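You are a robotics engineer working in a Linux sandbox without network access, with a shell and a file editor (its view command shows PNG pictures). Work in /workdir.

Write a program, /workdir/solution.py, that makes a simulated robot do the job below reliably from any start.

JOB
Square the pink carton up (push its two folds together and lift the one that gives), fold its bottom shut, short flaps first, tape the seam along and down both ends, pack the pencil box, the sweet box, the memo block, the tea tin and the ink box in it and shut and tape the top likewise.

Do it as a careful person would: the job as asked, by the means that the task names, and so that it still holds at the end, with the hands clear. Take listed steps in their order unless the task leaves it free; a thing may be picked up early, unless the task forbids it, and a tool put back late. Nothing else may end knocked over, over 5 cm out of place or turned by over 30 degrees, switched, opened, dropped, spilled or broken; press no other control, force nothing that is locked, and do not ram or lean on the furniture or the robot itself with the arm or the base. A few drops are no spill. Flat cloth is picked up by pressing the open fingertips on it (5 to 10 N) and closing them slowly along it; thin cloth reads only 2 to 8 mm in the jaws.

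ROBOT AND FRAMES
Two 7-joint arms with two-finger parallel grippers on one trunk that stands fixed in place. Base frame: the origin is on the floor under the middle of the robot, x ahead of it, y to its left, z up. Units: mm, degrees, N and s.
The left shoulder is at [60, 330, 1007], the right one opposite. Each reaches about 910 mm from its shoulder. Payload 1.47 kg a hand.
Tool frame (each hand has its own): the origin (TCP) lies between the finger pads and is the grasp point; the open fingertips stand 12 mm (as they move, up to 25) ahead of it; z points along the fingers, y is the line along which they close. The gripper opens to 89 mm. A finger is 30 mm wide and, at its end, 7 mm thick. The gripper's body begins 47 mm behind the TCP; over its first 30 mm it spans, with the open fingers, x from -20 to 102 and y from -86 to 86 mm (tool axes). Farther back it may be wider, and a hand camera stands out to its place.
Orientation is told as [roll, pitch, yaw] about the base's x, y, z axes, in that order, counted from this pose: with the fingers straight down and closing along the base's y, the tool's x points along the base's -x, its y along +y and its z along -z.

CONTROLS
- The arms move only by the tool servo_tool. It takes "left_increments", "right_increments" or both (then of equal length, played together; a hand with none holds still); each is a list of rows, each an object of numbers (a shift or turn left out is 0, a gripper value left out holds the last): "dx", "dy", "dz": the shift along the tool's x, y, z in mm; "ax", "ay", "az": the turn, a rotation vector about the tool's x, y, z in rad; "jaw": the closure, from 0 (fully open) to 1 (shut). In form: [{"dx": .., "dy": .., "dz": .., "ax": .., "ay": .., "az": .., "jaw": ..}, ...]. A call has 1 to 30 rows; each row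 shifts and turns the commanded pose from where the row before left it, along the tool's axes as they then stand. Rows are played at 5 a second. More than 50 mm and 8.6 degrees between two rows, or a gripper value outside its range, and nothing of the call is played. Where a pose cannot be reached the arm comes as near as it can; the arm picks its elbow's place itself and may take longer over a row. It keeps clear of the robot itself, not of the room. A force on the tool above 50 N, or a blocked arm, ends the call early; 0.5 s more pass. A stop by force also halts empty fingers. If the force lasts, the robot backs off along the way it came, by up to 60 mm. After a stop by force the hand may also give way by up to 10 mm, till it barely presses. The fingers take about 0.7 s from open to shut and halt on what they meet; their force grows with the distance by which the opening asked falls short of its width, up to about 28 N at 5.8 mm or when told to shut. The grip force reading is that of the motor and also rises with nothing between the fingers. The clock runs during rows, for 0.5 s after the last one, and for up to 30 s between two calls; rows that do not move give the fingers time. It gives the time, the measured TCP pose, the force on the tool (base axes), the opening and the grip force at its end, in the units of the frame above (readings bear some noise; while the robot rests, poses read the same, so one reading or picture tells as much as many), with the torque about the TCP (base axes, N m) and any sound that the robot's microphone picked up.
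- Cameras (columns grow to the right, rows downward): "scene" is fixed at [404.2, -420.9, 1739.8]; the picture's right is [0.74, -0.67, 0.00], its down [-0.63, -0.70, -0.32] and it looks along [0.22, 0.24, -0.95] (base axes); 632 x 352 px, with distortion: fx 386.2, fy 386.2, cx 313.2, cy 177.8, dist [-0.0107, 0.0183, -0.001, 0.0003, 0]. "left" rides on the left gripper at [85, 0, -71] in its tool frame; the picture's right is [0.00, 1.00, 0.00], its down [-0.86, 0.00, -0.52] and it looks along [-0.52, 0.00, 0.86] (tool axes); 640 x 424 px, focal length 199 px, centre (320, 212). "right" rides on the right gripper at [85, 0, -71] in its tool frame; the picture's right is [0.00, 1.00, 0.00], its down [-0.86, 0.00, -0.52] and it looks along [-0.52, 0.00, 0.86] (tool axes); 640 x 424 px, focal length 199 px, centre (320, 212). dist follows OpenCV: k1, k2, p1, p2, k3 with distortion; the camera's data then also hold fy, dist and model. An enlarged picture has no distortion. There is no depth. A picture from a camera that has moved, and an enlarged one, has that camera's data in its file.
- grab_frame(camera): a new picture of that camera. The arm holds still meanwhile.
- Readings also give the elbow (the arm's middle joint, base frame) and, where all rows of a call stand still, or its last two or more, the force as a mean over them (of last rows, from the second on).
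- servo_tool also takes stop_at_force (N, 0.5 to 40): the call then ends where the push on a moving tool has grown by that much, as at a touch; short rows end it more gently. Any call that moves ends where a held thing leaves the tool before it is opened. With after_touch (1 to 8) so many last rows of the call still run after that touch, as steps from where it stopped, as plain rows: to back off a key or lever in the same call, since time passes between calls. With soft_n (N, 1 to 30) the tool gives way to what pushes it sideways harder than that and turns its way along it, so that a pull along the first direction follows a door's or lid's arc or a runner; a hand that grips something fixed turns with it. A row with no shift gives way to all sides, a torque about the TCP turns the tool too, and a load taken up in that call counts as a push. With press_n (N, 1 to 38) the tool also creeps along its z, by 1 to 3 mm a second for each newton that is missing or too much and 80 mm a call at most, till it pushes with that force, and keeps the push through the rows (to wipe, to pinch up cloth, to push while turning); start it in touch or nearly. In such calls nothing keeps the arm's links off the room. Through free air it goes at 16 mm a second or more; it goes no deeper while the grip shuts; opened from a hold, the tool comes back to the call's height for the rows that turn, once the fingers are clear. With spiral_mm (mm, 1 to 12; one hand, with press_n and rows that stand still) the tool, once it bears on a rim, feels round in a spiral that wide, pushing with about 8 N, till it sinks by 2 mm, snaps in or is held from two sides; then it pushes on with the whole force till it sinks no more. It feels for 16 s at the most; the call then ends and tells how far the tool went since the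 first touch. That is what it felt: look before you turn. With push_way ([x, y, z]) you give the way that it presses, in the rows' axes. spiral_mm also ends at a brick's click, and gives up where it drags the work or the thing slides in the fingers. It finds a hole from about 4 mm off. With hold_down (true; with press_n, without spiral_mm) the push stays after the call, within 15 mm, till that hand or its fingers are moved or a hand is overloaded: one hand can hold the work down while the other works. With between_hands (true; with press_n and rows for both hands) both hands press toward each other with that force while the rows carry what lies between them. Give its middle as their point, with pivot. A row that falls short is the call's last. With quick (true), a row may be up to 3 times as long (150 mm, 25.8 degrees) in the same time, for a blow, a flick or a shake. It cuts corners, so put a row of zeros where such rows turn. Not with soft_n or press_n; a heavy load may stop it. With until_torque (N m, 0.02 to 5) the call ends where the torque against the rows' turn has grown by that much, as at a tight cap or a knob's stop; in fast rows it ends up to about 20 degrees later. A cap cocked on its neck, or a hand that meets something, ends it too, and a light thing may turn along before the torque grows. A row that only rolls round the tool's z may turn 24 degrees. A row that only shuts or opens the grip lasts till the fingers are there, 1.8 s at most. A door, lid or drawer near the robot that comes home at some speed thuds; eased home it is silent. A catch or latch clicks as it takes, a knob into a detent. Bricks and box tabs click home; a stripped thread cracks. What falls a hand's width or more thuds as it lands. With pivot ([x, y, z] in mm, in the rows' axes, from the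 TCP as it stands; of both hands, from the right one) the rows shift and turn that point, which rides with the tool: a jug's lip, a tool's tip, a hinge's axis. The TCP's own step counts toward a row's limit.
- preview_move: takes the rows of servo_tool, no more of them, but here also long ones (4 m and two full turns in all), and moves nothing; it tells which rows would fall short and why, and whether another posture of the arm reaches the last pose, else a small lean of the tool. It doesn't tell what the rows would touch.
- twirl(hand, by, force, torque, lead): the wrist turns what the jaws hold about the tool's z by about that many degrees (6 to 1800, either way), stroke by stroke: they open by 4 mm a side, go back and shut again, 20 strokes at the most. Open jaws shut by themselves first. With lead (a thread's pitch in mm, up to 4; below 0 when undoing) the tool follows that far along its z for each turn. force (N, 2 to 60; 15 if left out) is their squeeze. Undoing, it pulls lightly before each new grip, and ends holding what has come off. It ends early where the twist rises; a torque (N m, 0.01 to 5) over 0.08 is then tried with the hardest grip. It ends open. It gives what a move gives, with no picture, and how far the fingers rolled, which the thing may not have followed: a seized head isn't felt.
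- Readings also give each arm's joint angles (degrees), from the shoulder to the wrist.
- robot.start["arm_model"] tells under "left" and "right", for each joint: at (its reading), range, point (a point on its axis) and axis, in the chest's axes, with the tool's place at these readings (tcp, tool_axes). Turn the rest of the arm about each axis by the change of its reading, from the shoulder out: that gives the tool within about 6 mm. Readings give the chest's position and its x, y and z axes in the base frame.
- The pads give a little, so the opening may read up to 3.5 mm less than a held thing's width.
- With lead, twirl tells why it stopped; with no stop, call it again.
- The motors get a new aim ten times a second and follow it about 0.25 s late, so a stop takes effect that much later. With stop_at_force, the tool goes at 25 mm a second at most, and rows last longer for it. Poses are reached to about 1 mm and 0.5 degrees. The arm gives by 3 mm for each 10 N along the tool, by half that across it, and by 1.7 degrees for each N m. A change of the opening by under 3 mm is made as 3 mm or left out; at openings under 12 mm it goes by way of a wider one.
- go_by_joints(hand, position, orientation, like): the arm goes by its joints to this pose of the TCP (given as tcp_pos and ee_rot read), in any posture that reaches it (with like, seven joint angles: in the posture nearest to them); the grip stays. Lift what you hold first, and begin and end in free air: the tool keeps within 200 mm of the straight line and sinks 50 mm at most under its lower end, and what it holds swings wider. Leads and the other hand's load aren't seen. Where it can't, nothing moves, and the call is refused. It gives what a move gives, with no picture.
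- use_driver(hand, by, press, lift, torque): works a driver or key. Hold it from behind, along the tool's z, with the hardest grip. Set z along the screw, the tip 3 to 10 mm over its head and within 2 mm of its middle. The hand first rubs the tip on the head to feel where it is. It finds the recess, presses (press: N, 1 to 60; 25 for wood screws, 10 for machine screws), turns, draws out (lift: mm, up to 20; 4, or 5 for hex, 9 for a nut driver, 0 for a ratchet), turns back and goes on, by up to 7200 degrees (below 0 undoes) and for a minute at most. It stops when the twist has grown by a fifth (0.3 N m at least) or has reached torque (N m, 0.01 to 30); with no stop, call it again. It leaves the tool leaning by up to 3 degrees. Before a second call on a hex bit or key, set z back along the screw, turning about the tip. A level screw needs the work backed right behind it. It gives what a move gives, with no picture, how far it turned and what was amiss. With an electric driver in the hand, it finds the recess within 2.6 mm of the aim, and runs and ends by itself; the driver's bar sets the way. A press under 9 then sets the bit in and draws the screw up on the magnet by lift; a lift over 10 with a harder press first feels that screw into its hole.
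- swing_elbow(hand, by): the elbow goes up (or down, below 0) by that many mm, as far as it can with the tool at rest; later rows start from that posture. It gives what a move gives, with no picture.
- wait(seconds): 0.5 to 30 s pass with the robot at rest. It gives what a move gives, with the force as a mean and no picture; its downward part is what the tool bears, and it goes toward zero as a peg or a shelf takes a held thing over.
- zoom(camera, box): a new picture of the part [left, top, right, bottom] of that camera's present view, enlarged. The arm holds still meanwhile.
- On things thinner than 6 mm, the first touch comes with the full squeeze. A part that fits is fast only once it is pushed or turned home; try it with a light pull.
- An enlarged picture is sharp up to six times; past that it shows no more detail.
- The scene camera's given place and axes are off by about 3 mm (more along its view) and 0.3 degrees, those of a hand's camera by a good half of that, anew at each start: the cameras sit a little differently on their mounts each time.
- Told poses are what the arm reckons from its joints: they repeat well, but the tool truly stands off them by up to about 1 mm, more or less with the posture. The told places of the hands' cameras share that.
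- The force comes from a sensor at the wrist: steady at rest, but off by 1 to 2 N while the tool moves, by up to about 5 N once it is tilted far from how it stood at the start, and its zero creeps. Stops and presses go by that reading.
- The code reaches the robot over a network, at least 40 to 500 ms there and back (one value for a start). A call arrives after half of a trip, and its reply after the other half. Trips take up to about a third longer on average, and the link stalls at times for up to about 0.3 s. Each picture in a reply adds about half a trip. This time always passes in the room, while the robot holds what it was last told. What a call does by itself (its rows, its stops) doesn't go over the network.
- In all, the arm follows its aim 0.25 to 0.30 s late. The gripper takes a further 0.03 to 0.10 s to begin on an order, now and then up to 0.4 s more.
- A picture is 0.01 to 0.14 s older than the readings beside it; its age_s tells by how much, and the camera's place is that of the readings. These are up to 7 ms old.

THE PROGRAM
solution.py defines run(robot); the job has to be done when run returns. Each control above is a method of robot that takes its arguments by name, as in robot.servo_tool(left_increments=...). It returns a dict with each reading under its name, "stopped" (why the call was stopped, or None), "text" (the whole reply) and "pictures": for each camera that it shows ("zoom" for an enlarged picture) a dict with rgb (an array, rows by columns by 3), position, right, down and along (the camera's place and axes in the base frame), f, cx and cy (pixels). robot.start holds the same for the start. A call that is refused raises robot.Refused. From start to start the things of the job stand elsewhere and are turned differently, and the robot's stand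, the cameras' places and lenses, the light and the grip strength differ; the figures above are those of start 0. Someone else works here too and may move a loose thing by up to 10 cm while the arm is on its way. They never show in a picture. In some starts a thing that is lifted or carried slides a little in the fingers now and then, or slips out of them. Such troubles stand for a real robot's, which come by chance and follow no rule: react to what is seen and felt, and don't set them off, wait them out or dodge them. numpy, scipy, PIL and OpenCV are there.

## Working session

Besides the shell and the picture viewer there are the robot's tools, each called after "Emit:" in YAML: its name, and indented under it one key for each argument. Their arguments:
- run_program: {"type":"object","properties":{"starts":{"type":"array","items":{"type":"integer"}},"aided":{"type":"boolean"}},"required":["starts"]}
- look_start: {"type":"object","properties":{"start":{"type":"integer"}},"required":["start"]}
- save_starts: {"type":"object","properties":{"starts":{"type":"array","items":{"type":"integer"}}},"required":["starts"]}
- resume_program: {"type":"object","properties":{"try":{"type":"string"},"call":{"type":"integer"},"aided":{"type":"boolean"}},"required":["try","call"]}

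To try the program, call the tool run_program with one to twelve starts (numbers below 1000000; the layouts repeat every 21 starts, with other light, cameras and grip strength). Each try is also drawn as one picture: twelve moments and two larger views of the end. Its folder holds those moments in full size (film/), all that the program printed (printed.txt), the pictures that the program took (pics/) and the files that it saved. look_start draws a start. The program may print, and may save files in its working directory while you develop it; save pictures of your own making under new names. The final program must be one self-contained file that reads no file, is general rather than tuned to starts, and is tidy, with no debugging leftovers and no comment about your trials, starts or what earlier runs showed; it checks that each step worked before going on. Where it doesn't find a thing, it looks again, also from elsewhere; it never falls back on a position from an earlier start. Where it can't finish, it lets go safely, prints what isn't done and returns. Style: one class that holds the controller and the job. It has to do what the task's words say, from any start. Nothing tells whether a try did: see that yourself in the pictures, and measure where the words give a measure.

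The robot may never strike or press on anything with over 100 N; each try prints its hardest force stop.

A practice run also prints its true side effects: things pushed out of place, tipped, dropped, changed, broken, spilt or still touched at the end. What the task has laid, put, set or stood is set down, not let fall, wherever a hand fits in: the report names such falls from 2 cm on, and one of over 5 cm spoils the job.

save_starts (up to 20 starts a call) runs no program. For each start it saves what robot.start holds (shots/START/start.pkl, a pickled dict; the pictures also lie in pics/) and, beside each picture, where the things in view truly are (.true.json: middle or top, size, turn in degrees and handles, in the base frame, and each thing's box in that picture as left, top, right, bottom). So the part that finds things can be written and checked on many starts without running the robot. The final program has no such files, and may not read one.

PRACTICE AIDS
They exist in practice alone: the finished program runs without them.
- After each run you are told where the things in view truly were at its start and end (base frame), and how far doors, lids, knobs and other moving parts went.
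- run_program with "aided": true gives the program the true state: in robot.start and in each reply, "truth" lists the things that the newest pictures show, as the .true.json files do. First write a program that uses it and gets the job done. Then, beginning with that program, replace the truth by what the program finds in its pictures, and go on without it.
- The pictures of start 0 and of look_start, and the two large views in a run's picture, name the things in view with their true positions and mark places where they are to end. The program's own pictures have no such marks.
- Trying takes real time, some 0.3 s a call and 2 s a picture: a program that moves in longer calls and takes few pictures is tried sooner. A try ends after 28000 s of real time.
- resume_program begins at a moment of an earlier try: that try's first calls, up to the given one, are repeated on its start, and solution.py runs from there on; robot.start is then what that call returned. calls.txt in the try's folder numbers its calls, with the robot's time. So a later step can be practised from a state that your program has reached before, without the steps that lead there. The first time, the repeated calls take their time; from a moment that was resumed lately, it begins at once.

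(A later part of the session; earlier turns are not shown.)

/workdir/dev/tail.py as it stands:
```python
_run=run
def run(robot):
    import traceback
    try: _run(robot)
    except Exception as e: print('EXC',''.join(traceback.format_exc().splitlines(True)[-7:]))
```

```bash
cd /workdir && cat src/job.py
```

```text
    # ------------------------------------------------------- handling the goods

    def grasp_pose(self, name, centre, way, tilt=0.0, offset=0.0):
        """Grip a good by its sides; `way` is the camera's side of the hand."""
        size = self.size[name]
        axes = leaning(way, tilt, way)
        lowest = max(4.0, size[2] - self.depth - 0.2 * tilt)
        point = centre + way * (offset + 0.12 * tilt) + Z * (lowest + 16 * sin(tilt))
        return tip_at(point, axes, opening=size[1])

    def pick_path(self, name, way, tilt, offset):
        """From a look straight down on a good, by way of its grasp, to the lift."""
        centre = self.goods[name][0]
        position, axes = grasp = self.grasp_pose(name, centre, way, tilt, offset)
        beyond = (position + axes @ HAND_CAMERA - centre) @ way - 15
        return [(position + 120 * Z - beyond * way, axes), raised(grasp, 50), grasp,
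                raised(grasp, 50)]

    def grasp_ways(self, name, yaw):
        length, width, _ = self.size[name]
        period = 180 if length != width else 30 if name == "tea tin" else 90
        return [heading(yaw + turn) for turn in range(0, 360, period)]

    def gap_to_goods(self, point, but):
        """Distance from a point on the table to the nearest other good."""
        gaps = [np.inf]
        for name, (centre, yaw) in self.goods.items():
            if name != but and name not in self.packed:
                local = np.abs(turned(Z, -yaw) @ (point - centre))[:2]
                gaps.append(np.linalg.norm(np.maximum(local - vec(*self.size[name][:2]) / 2, 0)))
        return min(gaps)

    def finger_room(self, name, way):
        centre, across = self.goods[name][0], np.cross(Z, way)
        reach = self.size[name][1] / 2 + 22
        return min(self.gap_to_goods(centre + across * side * reach + way * along, name)
                   for side in (-1, 1) for along in (-16, 0, 16))

    def choose_grasp(self, name, after, tilts, offset=0.0):
        """The easiest (way, tilt) of the left hand, given the poses `after` the grasp."""
        centre, yaw = self.goods[name]
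        outward = unit(centre - self.shoulder("left"))
        for tilt in tilts:
            options = []
            for way in self.grasp_ways(name, yaw):
                if tilt and way @ outward < 0.3:
                    continue
                path = self.pick_path(name, way, tilt, offset) + after(way, tilt)
                ease = self.best_posture("left", path, wide=False)[0]
                options.append((ease - 3 * max(0, 10 - self.finger_room(name, way)), way))
            ease, way = max(options, key=lambda option: option[0], default=(-np.inf, None))
            if ease > 25:
                return way, tilt
        return None

    def pick(self, name, after, tilts=(0,), offset=0.0):
        """Look at a good from close by and grip it; gives (way, tilt), or None if it failed."""
        for _ in range(4):
            choice = self.choose_grasp(name, after, tilts, offset)
            if choice is None:
                return None
            way, tilt = choice
            centre = self.goods[name][0]
            path = self.pick_path(name, way, tilt, offset)
            self.prepare("left", path + after(way, tilt))
            self.move(left=path[0] + (OPEN,), step=45)
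            self.settle("left")
            if not self.sight_good(name):
                return None
            found, yaw = self.goods[name]
            ways = self.grasp_ways(name, yaw)
            nearest = way if len(ways) > 4 else max(ways, key=lambda other: other @ way)
            if np.linalg.norm(found - centre) < 25 and nearest @ way > cos(15):
                break
        grasp = self.grasp_pose(name, found, nearest, tilt, offset)
        width = self.size[name][1]
        self.move(left=[raised(grasp, 60) + (width + 20,), raised(grasp, self.depth + 10)])
        if not self.move(left=grasp, step=5, touch=5) and abs(self.jaws("left", 0) - width) < 6:
            self.load["left"] = name
            return nearest, tilt
        self.jaws("left", width + 20)
        self.move(left=raised(grasp, 90))
        return None

    def set_down(self, pose, opening):
        """Lower the left hand to about a pose, and let go if its load is borne there."""
        borne = self.move(left=raised(pose, -9), step=3, touch=3)
        self.require(not self.lost("left"), "a held thing slipped out")
        if borne:
            self.load["left"] = None
            self.jaws("left", opening)
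        return borne

    def carry(self, hand, step, *arguments):
        """Run a step; gives False instead of failing if the hand's load slips out."""
        try:
            return step(*arguments)
        except RuntimeError:
            if not self.lost(hand):
                raise
        self.load[hand] = None
        self.move(**{hand: raised(self.pose(hand), 110)}, step=20)
        return False

    def drag(self, hand, start, goal, opening):
        """Press the fingertips on a flat thing and slide it over the table."""
        self.prepare(hand, [raised(start, 120), start, goal, raised(goal, 120)])
        self.move(**{hand: [raised(start, 120) + (opening,), raised(start, 14)]}, step=45)
        self.require(self.move(**{hand: raised(start, -14)}, step=2.5, touch=3),
                     "nothing lies under the fingers")
        depth = self.pose(hand)[0][2] - start[0][2] - 2.5
        self.move(**{hand: [raised(start, depth), raised(goal, depth)]}, step=14, turn=3)
        self.move(**{hand: [raised(goal, 15), raised(goal, 120)]}, step=25)
        self.settle(hand)

    def pull_nearer(self, name):
        """Slide a good that is too far to be gripped toward the left arm."""
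        centre, yaw = self.goods[name]
        hand = min(SIDE, key=lambda hand: np.linalg.norm(centre - self.shoulder(hand)))
        outward = unit(centre - self.shoulder(hand))
        axes = leaning(outward, 42, outward)
        top = centre + Z * self.size[name][2]
        goal = top + 110 * unit(self.shoulder("left") - centre)
        self.drag(hand, tip_at(top, axes, -16), tip_at(goal, axes, -16), 22)

    def parking_spot(self, name):
        return vec(PARKING[name], self.table_edge - 45, TABLE)

    def park(self, name, spot):
        """Stand a good on a spot, lengthwise along the table's left edge."""
        def after(_, tilt):
            pose = self.grasp_pose(name, spot, X, tilt)
            return [raised(pose, 48), pose]

        choice = self.pick(name, after, tilts=(0, 15, 28, 42))
        if choice is None:
            return False
        above, pose = after(*choice)
        self.move(left=[raised(self.aim["left"], 48), above, raised(pose, 8)], step=25)
        self.require(self.set_down(pose, self.size[name][1] + 20), "the table was not felt")
        self.move(left=raised(pose, 100))
        self.goods[name] = spot, 0.0
        return True

    def clear_table(self):
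        """Move the goods out of the way of the carton and the hands."""
        self.find_table_edge()
        self.survey_goods()
        for _ in range(16):
            waiting = [name for name in GOODS
                       if np.linalg.norm(self.goods[name][0] - self.parking_spot(name)) > 14]
            if not waiting:
                return
            name = min(waiting, key=lambda name: (
                self.gap_to_goods(self.parking_spot(name), name) < 45,
                np.linalg.norm(self.goods[name][0] - self.shoulder("left"))))
            if self.carry("left", self.park, name, self.parking_spot(name)):
                continue
            if self.choose_grasp(name, lambda way, tilt: [], (0, 15, 28, 42)) is None:
                self.pull_nearer(name)
            self.go_to_rest()
            self.survey_goods()
        raise RuntimeError("the goods could not be moved aside")

    # ---------------------------------------------------------------- squaring

    def watch(self, centre, way=Y):
        """Hold both hands high beside the carton, their cameras toward it."""
        poses = {}
        for hand, side in SIDE.items():
            out = side * way
            position = np.minimum(centre + 250 * out + 370 * Z, vec(620, np.inf, np.inf))
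            poses[hand] = position, leaning(-out, 38, out), OPEN
            self.prepare(hand, [poses[hand][:2]])
        self.move(**poses, step=45)
        for hand in SIDE:
            self.settle(hand)

    def bring_flat_carton(self):
        """Slide the flat carton to the working place; gives its front wall's middle and yaw."""
        middle, yaw = self.find_flat()
        for _ in range(4):
            self.watch(vec(600, middle[1] - 70, TABLE))
            middle, yaw = self.sight_tube(middle, yaw, 2)[:2]
            if np.linalg.norm(middle - FLAT_SPOT) < 20 and abs(yaw + 90) < 8:
                return middle, yaw
            start, goal = (tip_at(point + 105 * heading(angle) + 9 * Z,
                                  tool_axes(-Z, heading(angle + 90)), opening=OPEN)
                           for point, angle in ((middle, yaw), (FLAT_SPOT, -90)))
            self.move(left=self.rest_pose("left"), step=45)
            self.drag("right", start, goal, OPEN)
            middle, yaw = FLAT_SPOT, -90.0
        raise RuntimeError("the flat carton could not be brought within reach")

    @staticmethod
    def fold_pose(middle, yaw, angle, squeeze, lift=0.0, across=0.0):
        """The right fingers at the right fold of a tube that is open by `angle`."""
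        along = heading(yaw)
        point = (middle + along * (RIGHT_FOLD - squeeze - 150 * (1 - cos(angle)))
                 + Z * (lift + 150 * (sin(angle) - sin(2))) + across * np.cross(Z, along))
        return tip_at(point, tool_axes(-Z, along), -16, 44)

    def push_folds(self, middle, yaw, height):
        """Push the two folds together and lift the right one; True if the tube opened."""
        along = heading(yaw)

        def left(squeeze, lift, lean=2):
            point = middle + along * (LEFT_FOLD + squeeze) + Z * (lift + 32 * (sin(lean) - sin(2)))
            return tip_at(point, leaning(along, lean, -along), -16, 44)

        def right(angle, squeeze, lift):
            return self.fold_pose(middle, yaw, angle, squeeze, lift)

        self.move(left=[left(-30, 200) + (44,), left(-12, 70), left(-12, 8)],
                  right=[right(2, -30, 200) + (44,), right(2, -12, 70), right(2, -12, 8)])
        self.require(self.move(left=left(-12, -6), step=1.5, touch=2), "the table was not felt")
        low = self.pose("left")[0][2] - left(0, 0)[0][2] + 0.8
        self.require(self.move(right=right(2, -12, -6), step=1.5, touch=2), "the table was not felt")
        high = self.pose("right")[0][2] - right(2, 0, 0)[0][2] + height
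        plan = ((2, -8), (2, 8), (4, 12), (4, 26), (7, 25), (10, 22), (15, 16), (22, 11), (32, 8))
        self.move(left=[left(squeeze, low) for _, squeeze in plan],
                  right=[right(angle, squeeze, high - max(0, angle - 15) / 6)
                         for angle, squeeze in plan], step=4)
        opened = abs(self.force("left") @ along) < 14
        if opened:
            plan = ((45, 4, 2), (55, 3, 2), (66, 2, 10), (77, 2, 18), (87, 2, 24))
            lefts = [left(squeeze + 1, low, lean) for _, squeeze, lean in plan]
            rights = [right(angle, squeeze, high - 3 - angle / 22) for angle, squeeze, _ in plan]
            self.move(left=lefts, right=rights, step=6)
            self.wait(7)
            self.move(left=lefts[::-1] + [left(0, low)] * 2,
                      right=[right(angle, squeeze, high - 6) for angle, squeeze in
                             ((82, 0), (77, 0), (66, 0), (55, 0), (45, -2), (35, -5), (25, -12))],
                      step=8)
        self.move(left=[left(-14, low + 2), left(-20, 200)],
                  right=[right(25, -25, high), right(25, -35, 160)], step=20)
        return opened

    def overbend(self, middle, yaw):
        """Pin the lowest flap and bend the tube well past square, so that it stays square."""
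        along = heading(yaw)
        across = np.cross(Z, along)
        pinning = leaning(across, 65, Z)

        def pin(back, lift):
            return tip_at(middle + 20 * along - back * across + lift * Z, pinning, -16, 35)

        def wall(angle):
            point = (middle + along * (105 + 133 * cos(angle)) - 20 * across
                     + Z * (1.5 + 133 * sin(angle)))
            return tip_at(point, tool_axes(-Z, along), -16, 44)

        def fold(angle, squeeze=0, lift=-14):
            return self.fold_pose(middle, yaw, angle, squeeze, lift, -20)

        entry = [raised((middle - 190 * along - 230 * across, pinning), 260), pin(215, 110),
                 pin(170, 14), pin(112, 11)]
        self.prepare("left", entry)
        self.move(left=[entry[0] + (35,)] + entry[1:],
                  right=[fold(20, -25, 150) + (44,), fold(20, -14)])
        self.require(self.move(left=pin(112, -8), step=3, touch=4), "the flap was not felt")
        self.move(left=raised(self.pose("left"), -14))
        self.move(right=[fold(angle) for angle in range(20, 86, 5)]
                  + [wall(angle) for angle in range(95, 136, 5)], step=10)
        self.wait(8)
        self.move(right=[wall(angle) for angle in range(130, 89, -10)]
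                  + [fold(angle, -3) for angle in (80, 70, 60)] + [fold(60, -30, 127)], step=15)
        self.move(left=[pin(112, 13), pin(200, 30), entry[1], entry[0]], step=25)

    def square_up(self):
        middle, yaw = self.bring_flat_carton()
        angle = 2
        for height in (7.5, 9.5, 6.0, 7.5):
            opened = self.push_folds(middle, yaw, height)
            self.watch(middle)
            middle, yaw, angle = self.sight_tube(middle, yaw, 45 if opened else 2)
            if angle > 18:
                break
        self.require(angle > 18, "the carton did not open")
        for _ in range(2):
            self.overbend(middle, yaw)
            self.watch(middle)
            middle, yaw, angle = self.sight_tube(middle, yaw, 90)
            if angle > 70:
                break
        self.require(angle > 70, "the carton does not stay square")
        self.centre, self.yaw = middle + heading(yaw) * 75 * cos(angle), yaw

    # ---------------------------------------------------------- turning it over

    def roll_over(self, start, goal, ways, half, rolls, swing):
        """Clamp the carton between both hands and roll it about the line between them.

        `start` and `goal` are that line's middle, `ways` its yaws, `swing` its top height.
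        """
        def pose(hand, share, gap, height):
            line = heading(ways[0] + (ways[1] - ways[0]) * share)
            out = SIDE[hand] * line
            axes = turned(line, rolls[0] + (rolls[1] - rolls[0]) * share) @ leaning(-out, 60, Z)
            middle = start + (goal - start) * share
            return tip_at(vec(*middle[:2], height) + out * (half + gap), axes, 16, 45)

        top = TABLE + swing
        arc = [(0, start[2] + 20), (0.15, top - 8), (0.3, top), (0.5, top + 2), (0.7, top),
               (0.85, top - 8), (1, goal[2] + 15), (1, goal[2] + 2)]
        for hand in SIDE:
            self.prepare(hand, [pose(hand, 0, 110, TABLE + 280), pose(hand, 0, 50, start[2])]
                         + [pose(hand, share, 0, height) for share, height in arc]
                         + [pose(hand, 1, 110, TABLE + 280)])
        self.move(**{hand: [pose(hand, 0, 110, TABLE + 280) + (53,),
                            pose(hand, 0, 75, start[2] + 40), pose(hand, 0, 35, start[2])]
                     for hand in SIDE})
        self.move(**{hand: pose(hand, 0, -8, start[2]) for hand in SIDE}, step=5)
        squeeze = (self.force("left") - self.force("right")) @ heading(ways[0]) / 2
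        self.require(squeeze > 4, "the carton is not between the hands")
        self.move(**{hand: [pose(hand, share, -8, height) for share, height in arc]
                     for hand in SIDE}, step=10, turn=4)
        self.move(**{hand: pose(hand, 1, 6, goal[2] + 2) for hand in SIDE}, step=4)
        self.move(**{hand: [pose(hand, 1, 40, goal[2] + 2), pose(hand, 1, 110, TABLE + 280)]
                     for hand in SIDE})

    def stand_bottom_up(self):
        self.roll_over(self.centre + HALF_WIDE * Z, BOX_SPOT + ON_FLAPS * Z,
                       (self.yaw + 180, 90), HALF_LONG + 1.5, (-40, 50), 160)
        self.centre, self.yaw = BOX_SPOT, -90.0

    def turn_upright(self):
        """Two quarter turns: on to one end, then on to the taped bottom."""
        self.look_at_box(ON_FLAPS, 90, 90)
        lying = BOX_SPOT + (HALF_LONG + 1.5) * Z
        self.roll_over(self.centre + ON_FLAPS * Z, lying, (self.yaw + 90, 90), HALF_WIDE + 1.5,
                       (-62, 28), 176)
        self.roll_over(lying - 28 * X, PACKING_SPOT + (ON_BOTTOM + 28) * Z, (90, 90),
                       HALF_WIDE + 1.5, (-62, 28), 148)
        self.centre, self.yaw = PACKING_SPOT, 0.0

    # ------------------------------------------------------------------- flaps

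    def sides(self):
        """The way from the carton to the left hand: the normal of its walls that is nearest y."""
        return heading(90 + wrap(self.yaw, 90))

    def look_at_box(self, level, short, long):
        """Measure the standing carton, whose upper flaps are about at these angles."""
        self.watch(self.centre, self.sides())
        return self.sight_box(level, short, long)

    def flap_pose(self, hand, half, hinge, angle, lean, gap=0.0, radius=52.0, face=1):
        """Fingertips on the outer (1) or inner (-1) face of the flap on that hand's side."""
        out = SIDE[hand] * self.sides()
        axes = leaning(-out, lean, out)
        board, normal = Z * cos(angle) - out * sin(angle), out * cos(angle) + Z * sin(angle)
        clear = 1.5 + gap + 16 * abs(axes[:, 0] @ normal)
        point = self.centre + half * out + hinge * Z + radius * board + face * clear * normal
        return tip_at(point, axes)

    def fold_short_flaps(self, level):
        """Card keeps three fifths of a bend, so the flaps are bent far into the carton."""
        def pose(hand, angle, gap=0, radius=52):
            return self.flap_pose(hand, HALF_LONG, level + SHORT_HINGE, angle,
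                                  np.interp(angle, (100, 150), (25, 10)), gap, radius)

        self.move(**{hand: [pose(hand, 0, 50, 120) + (18,), pose(hand, 0, 20)] for hand in SIDE})
        self.move(**{hand: [pose(hand, angle) for angle in range(0, 151, 10)] for hand in SIDE},
                  step=10)
        self.wait(7)
        self.move(**{hand: [pose(hand, angle) for angle in range(140, 59, -20)]
                     + [pose(hand, 50, 70)] for hand in SIDE}, step=18)

    def fold_long_flaps(self, level, rest):
        def pose(hand, angle, gap=0, radius=50):
            # A flap that leans out is met at its edge, and by the fingers' side.
            radius += np.interp(angle, (-50, -30), (12, 0))
            return self.flap_pose(hand, HALF_WIDE, level + LONG_HINGE, angle,
                                  np.interp(angle, (-30, 0), (45, 30)), gap, radius)

        start = pose("left", rest, 25), pose("right", rest, 25)
        self.move(left=[raised(start[0], 70) + (44,), start[0]],
                  right=[raised(start[1], 70) + (44,), start[1]])
        self.move(**{hand: [pose(hand, angle) for angle in np.linspace(rest, 90, 14)]
                     + [pose(hand, 90, -8)] for hand in SIDE}, step=8)
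        self.wait(4)
        self.move(**{hand: [pose(hand, angle) for angle in (80, 65, 50, 35)] + [pose(hand, 35, 50)]
                     for hand in SIDE}, step=12)

    def splay_long_flaps(self):
        """Bend the long top flaps outward, to make room for the hand."""
        def pose(hand, angle, gap=0, radius=55):
            return self.flap_pose(hand, HALF_WIDE, ON_BOTTOM + LONG_HINGE, angle, 20, gap, radius, -1)

        self.move(**{hand: [pose(hand, 0, -20, 130) + (44,), pose(hand, 0, 12, 100),
                            pose(hand, 0, 12)] for hand in SIDE})
        self.move(**{hand: [pose(hand, angle) for angle in np.linspace(0, -SPLAY / 0.6, 10)]
                     for hand in SIDE}, step=10)
        self.wait(6)
        self.move(**{hand: [pose(hand, angle) for angle in (-65, -50, -35)] + [pose(hand, -35, 0, 130)]
                     for hand in SIDE}, step=15)

    def swing_to(self, yaw, level, splay):
        """Pinch the long flap on the near or right side and slide the carton round by it."""
        def pinch(share, back=0):
            out = heading(self.yaw + (yaw - self.yaw) * share - 90)
            board = Z * cos(splay) + out * sin(splay)
            centre = self.centre + (BOX_SPOT - self.centre) * share
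            point = centre + HALF_WIDE * out + (level + LONG_HINGE) * Z + (54 + back) * board
            return point, tool_axes(-board, np.cross(Z, out))

        arc = [pinch(share) for share in np.linspace(0, 1, 12)]
        entry, leave = raised(pinch(0, 60), 40), raised(pinch(1, 60), 40)
        self.prepare("right", [entry] + arc + [leave])
        self.move(left=self.rest_pose("left"), right=entry + (50,), step=45)
        self.move(right=[pinch(0, 60), arc[0]], step=20)
        self.require(1.5 < self.jaws("right", 0) < 8, "the flap was missed")
        self.move(right=arc, step=12, turn=5)
        self.jaws("right", 44)
        self.move(right=[pinch(1, 60), leave], step=25)
        self.centre, self.yaw = BOX_SPOT, yaw

    def shut(self, level, splay):
        """Fold the flaps that point up, the short ones first."""
        if self.yaw > -50:
            self.look_at_box(level, 0, -splay)
            self.swing_to(-90.0, level, splay)
        self.look_at_box(level, 0, -splay)
        self.fold_short_flaps(level)
        self.look_at_box(level, 90, -splay)
        self.swing_to(SEAM_YAW, level, splay)
        self.look_at_box(level, 90, -splay)
        self.fold_long_flaps(level, -splay)

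    # ------------------------------------------------------------------ taping

    @staticmethod
    def gun_grip(frame, origin):
        """The hand's pose on the handle of a gun that has these axes and origin."""
        return origin + frame @ GUN_GRIP, frame @ leaning(X, GUN_SLANT, X)

    def roller_at(self, point, lean, longer=0.0):
        """The pose with the roller at a point, the handle leaning toward the robot's end."""
        travel = -heading(self.yaw)
        head, side = -Z * cos(lean) - travel * sin(lean), np.cross(Z, travel)
        frame = np.column_stack([head, np.cross(side, head), side])
        return self.gun_grip(frame, point - frame @ (ROLLER + longer * X))

    def take_gun(self):
        middle, yaw = self.find_gun()
        grip = self.gun_grip(turned(Z, yaw), middle + GUN_HEIGHT * Z)
        self.move(right=self.rest_pose("right", self.aim["right"][1]), step=45)
        self.jump("right", raised(grip, 140), vec(-15, 10, 0, 130, 0, 60, 0))
        middle, yaw = self.sight_gun(middle, yaw)
        grip = self.gun_grip(turned(Z, yaw), middle + GUN_HEIGHT * Z)
        self.move(right=[raised(grip, 60) + (49,), raised(grip, 35)])
        self.require(not self.move(right=grip, step=5, touch=6), "the fingers met the tape gun")
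        self.require(17 < self.jaws("right", 0) < 27, "the tape gun's handle was missed")
        self.load["right"] = "tape gun"
        self.gun_home = grip
        self.move(right=[raised(grip, 20), raised(grip, 280)], step=22)

    def return_gun(self):
        grip = self.gun_home
        self.move(right=[raised(grip, 280), raised(grip, 20)], step=25)
        self.move(right=raised(grip, -2), step=3, touch=5)
        self.load["right"] = None
        self.jaws("right", 49)
        self.move(right=[raised(grip, 60), raised(grip, 200)])
        self.go_to_rest()

    def tape(self, level):
        """Run the tape up the far end, along the seam and down the near end, and cut it."""
        self.look_at_box(level, 90, 53)
        self.take_gun()
        top = level + LONG_HINGE + 1.5
        along = heading(self.yaw)
        left = np.cross(Z, along)

        def place(k, across, height):
            return self.centre - k * along + across * left + (top + height) * Z

        # How far the roller stands from the hand is felt on the table.
        aside = vec(*place(-60, -230, 0)[:2], TABLE + ROLLER_RADIUS)
        self.move(right=[self.roller_at(aside + 170 * Z, 3), self.roller_at(aside + 18 * Z, 3)])
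        self.settle("right")
        self.require(self.move(right=self.roller_at(aside - 18 * Z, 3), step=2, touch=2.5),
                     "the tape gun did not touch the table")
        longer = self.pose("right")[0][2] - self.roller_at(aside, 3)[0][2] + 1
        self.move(right=self.roller_at(aside + 60 * Z, 3))
        self.settle("right")

        def gun(k, height, lean, across=0.0):
            return self.roller_at(place(k, across, height), lean, longer)

        astride = leaning(heading(self.yaw - 30), 35, Z)
        beside = leaning(-left, 55, Z)

        def hold(height, opening=62):
            return tip_at(place(50, 0, height), astride, -16, 62) + (opening,)

        def anchor(height, across=58):
            return tip_at(place(10, across, height), beside, -16, 62)

        self.prepare("left", [hold(130)[:2], hold(0)[:2], anchor(50, 90), anchor(0)])
        self.move(left=[hold(130, 80), hold(44, 80)])
        self.move(left=[hold(30, 75), hold(15, 66), hold(0), hold(-13)], step=5)
        self.require(self.force("left")[2] > 8, "the long flaps were missed")
        end = HALF_LONG + 1.5 + ROLLER_RADIUS
        self.move(right=[gun(-end - 22, -55, 3, -170), gun(-end - 22, -55, 3), gun(-end - 8, -55, 3)])
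        self.move(right=gun(7 - end, -55, 3), step=2)
        self.move(right=gun(7 - end, 0, 3), step=4)
        self.move(right=[gun(7 - end, 11, 3), gun(19 - end, 11.5, 3), gun(29 - end, 8.5, 3),
                         gun(-65, 8.5, 8)], step=3.5)
        self.move(left=[hold(30), anchor(50, 90), anchor(15)], step=20)
        self.move(left=anchor(-12), step=3)
        for k, lean, height in ((-20, 18, 8), (25, 30, 7), (65, 42, 5), (95, 52, 4)):
            self.move(right=gun(k, height, lean), step=6, turn=2)
        self.move(right=[gun(end - 12, 3, 55), gun(end - 5, -2, 55), gun(end - 4, -8, 55),
                         gun(end - 6, -16, 55)], step=3)
        self.move(right=gun(end - 6, -55, 55), step=4)
        self.move(right=gun(end - 6, -55, 35), turn=2)
        self.move(right=gun(end + 8, -55, 30), step=3, turn=2)
        self.move(right=[gun(end + 40, -50, 30), gun(end + 30, 0, 25, -170), gun(0, 40, 3, -260)],
                  step=25)
        self.move(left=[anchor(10), anchor(90, 130), anchor(130, 280)], step=15)
        self.return_gun()

    # ----------------------------------------------------------------- packing

    def pack_one(self, name):
        _, (u, v), hand_v = GOODS[name]
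        along = heading(self.yaw)
        left = np.cross(Z, along)
        way = -np.sign(hand_v) * left
        offset = (hand_v - v) * (way @ left)
        floor = 6 + (name == "pencil box") * max(self.size[other][2] for other in GOODS)
        pose = self.grasp_pose(name, self.centre + u * along + v * left + floor * Z, way, 0, offset)
        over = raised((pose[0] - 0.5 * u * along, pose[1]), 175 - floor)
        beside = (over[0] + (200 - hand_v) * left, over[1])
        if self.pick(name, lambda *_: [beside, over, pose], offset=offset) is None:
            return False
        self.move(left=[raised(self.aim["left"], 60), beside, over], step=30)
        self.move(left=[raised(pose, 75), raised(pose, 14)], step=16)
        self.require(self.set_down(pose, self.size[name][1] + 7), f"the {name} found no support")
        self.packed.append(name)
        self.move(left=[raised(pose, 30), over], step=15)
        self.move(left=raised(beside, 30), step=45)
        return True

    def pack(self):
        self.look_at_box(ON_BOTTOM, 0, 0)
        self.splay_long_flaps()
        self.look_at_box(ON_BOTTOM, 0, -SPLAY)
        self.go_to_rest()
        for name in GOODS:
            for _ in range(6):
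                if np.linalg.norm(self.goods[name][0] - self.shoulder("left")) > 720:
                    self.depth = 24.0
                    done = self.carry("left", self.park, name, vec(640, self.table_edge - 45, TABLE))
                else:
                    self.depth = 14.0
                    done = self.carry("left", self.pack_one, name)
                if name in self.packed:
                    break
                if not done:
                    self.go_to_rest()
                    self.survey_goods()
            self.require(name in self.packed, f"the {name} could not be packed")

    # ----------------------------------------------------------------- the job

    def steps_of_job(self):
        return [
            ("check the cameras", self.calibrate),
            ("move the goods aside", self.clear_table),
            ("square the carton up", self.square_up),
            ("stand it bottom up", self.stand_bottom_up),
            ("fold the bottom shut", lambda: self.shut(ON_FLAPS, 0)),
            ("tape the bottom", lambda: self.tape(ON_FLAPS)),
            ("turn it upright", self.turn_upright),
            ("pack the goods", self.pack),
            ("fold the top shut", lambda: self.shut(ON_BOTTOM, SPLAY)),
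            ("tape the top", lambda: self.tape(ON_BOTTOM)),
        ]

    def work(self):
        self.go_to_rest()
        for _, step in self.steps_of_job():
            step()
        self.watch(self.centre, self.sides())
```

```bash
cd /workdir && cat src/see.py src/tail.py
```

```text
    # ------------------------------------------------------------------ seeing

    def view(self, camera, points, margin=40):
        """An enlarged picture of the part of a camera's view in which these points lie."""
        lens = dict(self.robot.start["pictures"][camera])
        if camera in SIDE:
            (was, before), (position, axes) = self.start_pose[camera], self.pose(camera)
            turn = axes @ before.T
            lens.update({key: turn @ lens[key] for key in ("right", "down", "along")},
                        position=position + turn @ (lens["position"] - was))
        around = np.reshape(points, (-1, 1, 3)) + oblong(2 * margin, 2 * margin)
        pixels = project(lens, around.reshape(-1, 3))
        size = vec(*lens["rgb"].shape[1::-1])
        low = np.clip(pixels.min(axis=0), 0, size - 60)
        high = np.clip(pixels.max(axis=0), low + 50, size - 1)
        box = [int(value) for value in (*low, *high)]
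        picture = self.robot.zoom(camera=camera, box=box)["pictures"]["zoom"]
        return self.tint(self.mounted(picture, self.mount[camera]))

    @staticmethod
    def mounted(picture, error):
        """A picture whose camera is shifted (mm) and turned (degrees) along its own axes."""
        axes = np.column_stack([picture["right"], picture["down"], picture["along"]])
        right, down, along = (axes @ Rotation.from_rotvec(np.radians(error[3:])).as_matrix()).T
        return dict(picture, position=picture["position"] + axes @ error[:3],
                    right=right, down=down, along=along)

    def calibrate(self):
        """Find how the hand cameras sit on their mounts, from views of the room in four poses."""
        pictures = {hand: [] for hand in SIDE}
        for x, y, z, yaw, lean in ((440, 330, 330, -45, 45), (520, 220, 260, 5, 40),
                                   (440, 190, 340, 25, 60), (500, 300, 250, -25, 22)):
            poses = {hand: (vec(x, side * y, TABLE + z),
                            leaning(heading(side * yaw), lean, heading(side * yaw)), OPEN)
                     for hand, side in SIDE.items()}
            self.move(**poses, step=45)
            self.wait(0.6)
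            for hand in SIDE:
                pictures[hand].append(self.robot.zoom(camera=hand, box=[80, 0, 560, 300])["pictures"]["zoom"])
        for hand in SIDE:
            self.mount[hand] = self.mount_error(pictures[hand])

    def mount_error(self, pictures):
        """The error of a mount under which the rays to the same spots meet best."""
        sift = cv2.SIFT_create(contrastThreshold=0.015, enable_precise_upscale=True)
        spots = [sift.detectAndCompute(cv2.cvtColor(picture["rgb"], cv2.COLOR_RGB2GRAY), None)
                 for picture in pictures]
        pairs = []
        for i, j in combinations(range(len(pictures)), 2):
            matches = cv2.BFMatcher().knnMatch(spots[i][1], spots[j][1], k=2)
            pixels = np.array([(spots[i][0][best.queryIdx].pt, spots[j][0][best.trainIdx].pt)
                               for best, second in matches if best.distance < 0.8 * second.distance])
            if len(pixels):
                pairs.append((i, j, pixels[np.linalg.norm(pixels[:, 0] - pixels[:, 1], axis=1) > 5]))

        def skews(error):
            views = [self.mounted(picture, error) for picture in pictures]
            angles = []
            for i, j, pixels in pairs:
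                base = views[j]["position"] - views[i]["position"]
                one, two = rays(views[i], pixels[:, 0]), rays(views[j], pixels[:, 1])
                spread = np.hypot(*(np.linalg.norm(np.cross(base, ray), axis=1) for ray in (one, two)))
                angles.append(np.degrees(np.cross(one, two) @ base / spread))
            return np.concatenate(angles)

        error, usual = np.zeros(6), vec(2, 2, 3, 0.25, 0.25, 0.25)
        if pairs:
            for limit in (1.0, 0.3):
                sound = np.abs(skews(error)) < limit
                error = least_squares(lambda error: np.r_[skews(error)[sound] / (limit / 3), error / usual],
                                      error, loss="soft_l1").x
        return error

    def tint(self, picture):
        """Add each pixel's colour and brightness against the table's, and its place on it."""
        light = np.log(cv2.GaussianBlur(picture["rgb"].astype(np.float32), (0, 0), 1.0) + 8)
        colour = light[..., 0] - light[..., 1] + 1j * (light[..., 2] - light[..., 1])
        rows, columns = np.indices(colour.shape)
        floor = on_plane(picture, np.stack([columns, rows], axis=-1), TABLE)
        bare = ((np.abs(floor[..., 0] - 700) < 195) & (floor[..., 1] > -650)
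                & (floor[..., 1] < min(self.table_edge - 10, 480))
                & (colour.real + colour.imag < 0.2) & (light[..., 1] > 4.4))
        if bare.sum() < 200:
            bare[:] = True
        table = np.median(colour.real[bare]) + 1j * np.median(colour.imag[bare])
        return dict(picture, colour=colour - table, floor=floor,
                    light=light[..., 1] - np.median(light[..., 1][bare]))

    @staticmethod
    def scale(picture, point):
        """Millimetres to a pixel at a point."""
        return max((point - picture["position"]) @ picture["along"], 30) / picture["f"]

    @staticmethod
    def coloured(picture, name):
        direction, tolerance, least, most = COLOURS[name]
        colour = picture["colour"]
        return ((np.abs(wrap(np.angle(colour, deg=True) - direction)) < tolerance)
                & (np.abs(colour) > least) & (np.abs(colour) < most)).astype(np.uint8)

    @staticmethod
    def blobs(mask, speck, gap):
        """The outlines in a mask, largest first, less specks and gaps of so many pixels."""
        for action, size in ((cv2.MORPH_OPEN, speck), (cv2.MORPH_CLOSE, gap)):
            disc = cv2.getStructuringElement(cv2.MORPH_ELLIPSE, (int(size / 2) * 2 + 1,) * 2)
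            mask = cv2.morphologyEx(mask, action, disc)
        outlines = cv2.findContours(mask, cv2.RETR_EXTERNAL, cv2.CHAIN_APPROX_NONE)[0]
        return sorted(outlines, key=cv2.contourArea, reverse=True)

    @staticmethod
    def filled(picture, outlines):
        mask = np.zeros(picture["colour"].shape, np.uint8)
        for outline in outlines:
            cv2.fillPoly(mask, [np.int32(np.round(outline * 8))], 1, shift=3)
        return mask

    @staticmethod
    def distances(mask):
        """Each pixel's distance from the mask's border, below zero inside."""
        outside, inside = (cv2.distanceTransform(part, cv2.DIST_L2, 5) for part in (1 - mask, mask))
        return np.clip(np.where(mask, 0.5 - inside, outside - 0.5), -300, 300)

    def fit(self, sights, panels, guess, slack):
        """Fit a shape's values so that the outline of its panels runs along the masks' borders.

        A sight is (picture, mask, weight).  Also gives the share of the outline that agrees.
        """
        shares = np.linspace(0.06, 0.94, 8)[:, None, None, None]

        def edges(values):
            corners = panels(values)
            return (corners + shares * (np.roll(corners, 1, axis=1) - corners)).reshape(-1, 3)

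        def read(field, pixels):
            return map_coordinates(field, pixels.T[::-1], order=1, mode="nearest")

        values = guess = np.array(guess, float)
        middle = edges(values).mean(axis=0)
        fields = [self.distances(mask) * self.scale(picture, middle) for picture, mask, _ in sights]
        weights = [weight for *_, weight in sights]
        for tolerance in (15, 5, 2):
            rims = []
            for picture, mask, _ in sights:
                drawn = self.distances(self.filled(picture, project(picture, panels(values))))
                pixels = project(picture, edges(values))
                rims.append((read(drawn, pixels) > -1.3) & (pixels > 2).all(axis=1)
                            & (pixels < vec(*mask.shape[::-1]) - 3).all(axis=1))

            def gaps(values):
                points = edges(values)
                return [read(field, project(sight[0], points[rim]))
                        for sight, field, rim in zip(sights, fields, rims)]

            def misses(values):
                return np.concatenate([weight * gap for weight, gap in zip(weights, gaps(values))]
                                      + [(values - guess) / slack])

            values = least_squares(misses, values, loss="cauchy", f_scale=tolerance,
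                                   ftol=1e-3, max_nfev=25).x
        agree = np.concatenate([np.abs(gap) * weight < 3 for weight, gap in zip(weights, gaps(values))])
        return values, agree.mean() if agree.size > 12 else 0.0

    def find_table_edge(self):
        """The first sharp step in colour, going left over the table, that runs all along it."""
        xs, ys = np.arange(520, 860, 4.0), np.arange(180, 640, 2.0)
        grid = np.stack(np.broadcast_arrays(xs[:, None], ys, TABLE), axis=-1)
        for camera in ("left", "scene"):
            picture = self.view(camera, grid[::20, ::20], 10)
            pixels = project(picture, grid).astype(np.float32)
            rgb = cv2.remap(np.log(picture["rgb"].astype(np.float32) + 8), pixels[..., 0],
                            pixels[..., 1], cv2.INTER_LINEAR, borderMode=cv2.BORDER_REPLICATE)
            step = np.percentile(np.abs(rgb[:, 4:] - rgb[:, :-4]).sum(axis=2), 35, axis=0)
            found = np.flatnonzero(step > 0.25)
            if found.size:
                self.table_edge = ys[2 + found[0] + np.argmax(step[found[0]:found[0] + 6])]
                return
        raise RuntimeError("the table's left edge was not seen")

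    def good_panels(self, name, size):
        round_ = name == "tea tin" and size[0] == size[1]
        return solid(circle(size[0] / 2) if round_ else oblong(*size[:2]), size[2])

    def good_outlines(self, picture, name):
        """The convex outlines in a picture that have a good's colour and about its size."""
        mask = self.coloured(picture, name)
        if name == "sweet box":
            # White also shows on the labels of the others.
            others = [outline for other in GOODS if other != name
                      for outline in self.good_outlines(picture, other)]
            mask &= (self.distances(self.filled(picture, others)) > 2) & (picture["light"] > -0.6)
        rows, columns = mask.shape
        pixel = self.scale(picture, picture["floor"][rows // 2, columns // 2])
        length, width, _ = GOODS[name][0]
        patches = []
        for outline in self.blobs(mask, 2.0 / pixel, 5 / pixel)[:25]:
            hull = cv2.convexHull(outline)[:, 0]
            points = on_plane(picture, hull, TABLE + 15)
            middle = (points.min(axis=0) + points.max(axis=0)) / 2
            if 470 < middle[0] < 1000 and -500 < middle[1] < self.table_edge + 15:
                patches.append((cv2.contourArea(np.float32(points[:, :2])), middle, hull))
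        patches.sort(key=lambda patch: -patch[0])
        outlines = []
        while patches:
            # A label may cut the colour into pieces.
            area, middle, _ = patches[0]
            near = [patch[0] >= 0.1 * area and np.linalg.norm(patch[1] - middle) < 0.8 * length
                    for patch in patches]
            hull = cv2.convexHull(np.vstack([patch[2] for patch in compress(patches, near)]))[:, 0]
            patches = [patch for patch, taken in zip(patches, near) if not taken]
            area = cv2.contourArea(np.float32(on_plane(picture, hull, TABLE + 15)[:, :2]))
            if 0.45 < area / (length * width) < 4.5:
                outlines.append(hull)
        return outlines

    def find_good(self, picture, name):
        """Fit a good, lying on its base or on its side, in a picture; True if it is there."""
        length, width, height = GOODS[name][0]
        best = 0.6, None, None
        for outline in self.good_outlines(picture, name)[:4]:
            sights = [(picture, self.filled(picture, [outline]), 1.0)]
            (x, y), sides, yaw = cv2.minAreaRect(
                np.float32(on_plane(picture, outline, TABLE + height / 2)[:, :2]))
            yaw += 90 * (sides[0] < sides[1])
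            turns = (0, 30, 60) if length == width and name != "tea tin" else (0,)
            options = [((length, width, height), turn, 0) for turn in turns]
            options += [((length, height, width), turn, 0.15) for turn in (0, 90)]
            for size, turn, doubt in options:
                if best[0] > 1 - doubt:
                    break
                panels = self.good_panels(name, size)
                values, agree = self.fit(sights, lambda values: placed(panels, *values),
                                         (x, y, yaw + turn), 100)
                if agree - doubt > best[0]:
                    best = agree - doubt, values, size
        _, values, size = best
        if size is not None:
            self.goods[name], self.size[name] = (vec(*values[:2], TABLE), values[2]), size
        return size is not None

    def survey_goods(self):
        """Find the goods that are not packed yet, from above and, if need be, from close by."""
        area = vec(700, 150, TABLE) + oblong(440, 700)
        picture = self.view("scene", area)
        missing = [name for name in GOODS
                   if name not in self.packed and not self.find_good(picture, name)]
        for x, y in ((700, 120), (680, 330), (720, -40)):
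            if not missing:
                return
            way = unit(vec(x, y, TABLE) - self.shoulder("left"))
            pose = vec(x, y, TABLE + 300) - 180 * way, leaning(way, 35, way)
            self.prepare("left", [pose])
            self.move(left=pose + (OPEN,), step=45)
            picture = self.view("left", area)
            missing = [name for name in missing if not self.find_good(picture, name)]
        self.require(not missing, "not found: " + ", ".join(missing))

    def sight_good(self, name):
        return self.find_good(self.view("left", self.goods[name][0], 130), name)

    @staticmethod
    def tube_panels(x, y, yaw, angle):
        """The carton lying on its front wall, whose middle is at x, y, and open by an angle."""
        rise = vec(150 * cos(angle), 0, 150 * sin(angle) + 3)
        left, right = vec(LEFT_FOLD, 0, 1.5), vec(105, 0, 1.5)
        panels = []
        for start, end in ((left, right), (right, right + rise - 3 * X),
                           (right + rise - 3 * X, left + rise), (left + rise, left)):
            for inset, half in ((0, LONG_HINGE), (3, LONG_HINGE + FLAP)):
                near, far = start + inset * unit(end - start), end - inset * unit(end - start)
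                panels.append([near - half * Y, far - half * Y, far + half * Y, near + half * Y])
        return placed(np.array(panels), x, y, yaw)

    @staticmethod
    def box_panels(level, x, y, yaw, *angles):
        """The standing carton; the angles are those of its upper flaps, in turn from the far one."""
        walls = oblong(2 * HALF_LONG + 2, 2 * HALF_WIDE + 2) + (level - LONG_HINGE) * Z
        panels = list(solid(walls, LONG_HINGE + SHORT_HINGE))
        for turn, angle in zip(range(0, 360, 90), angles):
            out, across = heading(turn), heading(turn + 90)
            half, span, hinge = ((HALF_WIDE, 102, LONG_HINGE) if turn % 180
                                 else (HALF_LONG, 72, SHORT_HINGE))
            root = half * out + (level + hinge) * Z
            foot = half * out + max(level - hinge - FLAP, 2) * Z
            for tip in (root + FLAP * (Z * cos(angle) - out * sin(angle)), foot):
                panels.append([root - span * across, root + span * across,
                               tip + span * across, tip - span * across])
        return placed(np.array(panels), x, y, yaw)

    def pink_sight(self, camera, panels, margin, weight=1.0):
        """A camera's sight of the pink patches that belong to a carton expected as `panels`."""
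        picture = self.view(camera, panels, margin)
        pixel = self.scale(picture, panels.mean(axis=(0, 1)))
        expected = self.filled(picture, project(picture, panels))
        outlines = self.blobs(self.coloured(picture, "carton"), 3 / pixel, 7 / pixel)
        outlines = [outline for outline in outlines
                    if (self.filled(picture, [outline]) & expected).sum() * pixel ** 2 > 1500]
        return picture, self.filled(picture, outlines), weight

    def fit_carton(self, panels, guess, slack):
        """Measure the carton with all three cameras; the hands are to be watching it."""
        guess = np.array(guess, float)
        for margin in (70, 140):
            scene = self.pink_sight("scene", panels(guess), margin, 0.2)
            picture, mask, _ = scene
            if mask.any():
                expected = self.filled(picture, project(picture, panels(guess)))
                height = panels(guess)[..., 2].mean()
                seen, was = (on_plane(picture, np.argwhere(part).mean(axis=0)[::-1], height)
                             for part in (mask, expected))
                if np.linalg.norm(seen - was) > 25:
                    guess[:2] += (seen - was)[:2]
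            sights = [scene] + [self.pink_sight(hand, panels(guess), margin) for hand in SIDE]
            for turn in (0, 25, -25):
                start = guess + turn * (np.arange(len(guess)) == 2)
                values, self.agreement = self.fit(sights, panels, start, slack)
                if self.agreement > 0.6:
                    return values
        raise RuntimeError("the carton is not seen as it should be")

    def find_flat(self):
        """The middle of the flat carton's front wall, and its yaw."""
        area = vec(680, -150, TABLE) + oblong(460, 900)
        for camera in ("scene", "right", "left"):
            if camera == "right":
                self.watch(vec(600, -150, TABLE))
            picture = self.view(camera, area)
            for outline in self.blobs(self.coloured(picture, "carton"), 3, 5)[:3]:
                points = on_plane(picture, outline[:, 0], TABLE + 6)
                (x, y), sides, yaw = cv2.minAreaRect(np.float32(points[:, :2]))
                if abs(max(sides) - 357) < 35 and abs(min(sides) - 250) < 35:
                    yaw = wrap(yaw + 90 * (sides[0] > sides[1]), 180) - 90
                    return vec(x, y, TABLE) - heading(yaw) * (LEFT_FOLD + RIGHT_FOLD) / 2, yaw
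        raise RuntimeError("the flat carton was not found")

    def sight_tube(self, middle, yaw, angle):
        values = self.fit_carton(lambda values: self.tube_panels(*values),
                                 (*middle[:2], yaw, angle), 60)
        return vec(*values[:2], TABLE), values[2], values[3]

    def sight_box(self, level, short, long):
        """Measure the standing carton; gives the angles of its upper flaps."""
        values = self.fit_carton(lambda values: self.box_panels(level, *values),
                                 (*self.centre[:2], self.yaw, short, long, short, long),
                                 vec(60, 60, 30, 4, 4, 4, 4))
        self.centre, self.yaw = vec(*values[:2], TABLE), values[2]
        return values[3:]

    def gun_seen(self, picture):
        """The handle's middle and yaw, from the gun's two blue parts; None if they don't show."""
        height = TABLE + GUN_HEIGHT + 15
        parts = []
        for outline in self.blobs(self.coloured(picture, "tape gun"), 3, 5)[:4]:
            points = np.float32(on_plane(picture, outline[:, 0], height)[:, :2])
            if cv2.contourArea(points) > 1200:
                parts.append(points)
        if not parts:
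            return None
        return parts

    def find_gun(self):
        self.gun_seen(self.view("scene", vec(680, -540, TABLE) + oblong(460, 520)))

    def sight_gun(self, middle, yaw):
        self.gun_seen(self.view("right", middle + np.outer((-60, 180), heading(yaw)), 120))

    def tape_on_ends(self, level):
        """How far the tape runs down the far and the near end without a gap."""
        along = heading(self.yaw)
        left = np.cross(Z, along)
        top = self.centre + (level + LONG_HINGE) * Z
        lengths = []
        for side, offset in ((1, 125 * along - 150 * left), (-1, -170 * along - 130 * left)):
            pose = top + offset + 90 * Z, leaning(-unit(offset), 22, offset)
            self.prepare("right", [pose])
            self.move(right=pose + (OPEN,), step=40)
            edge = top + side * (HALF_LONG + 1.5) * along
            picture = self.view("right", [edge, edge - 100 * Z], 90)
        return lengths

def run(robot):
    CartonPacker(robot).work()
```

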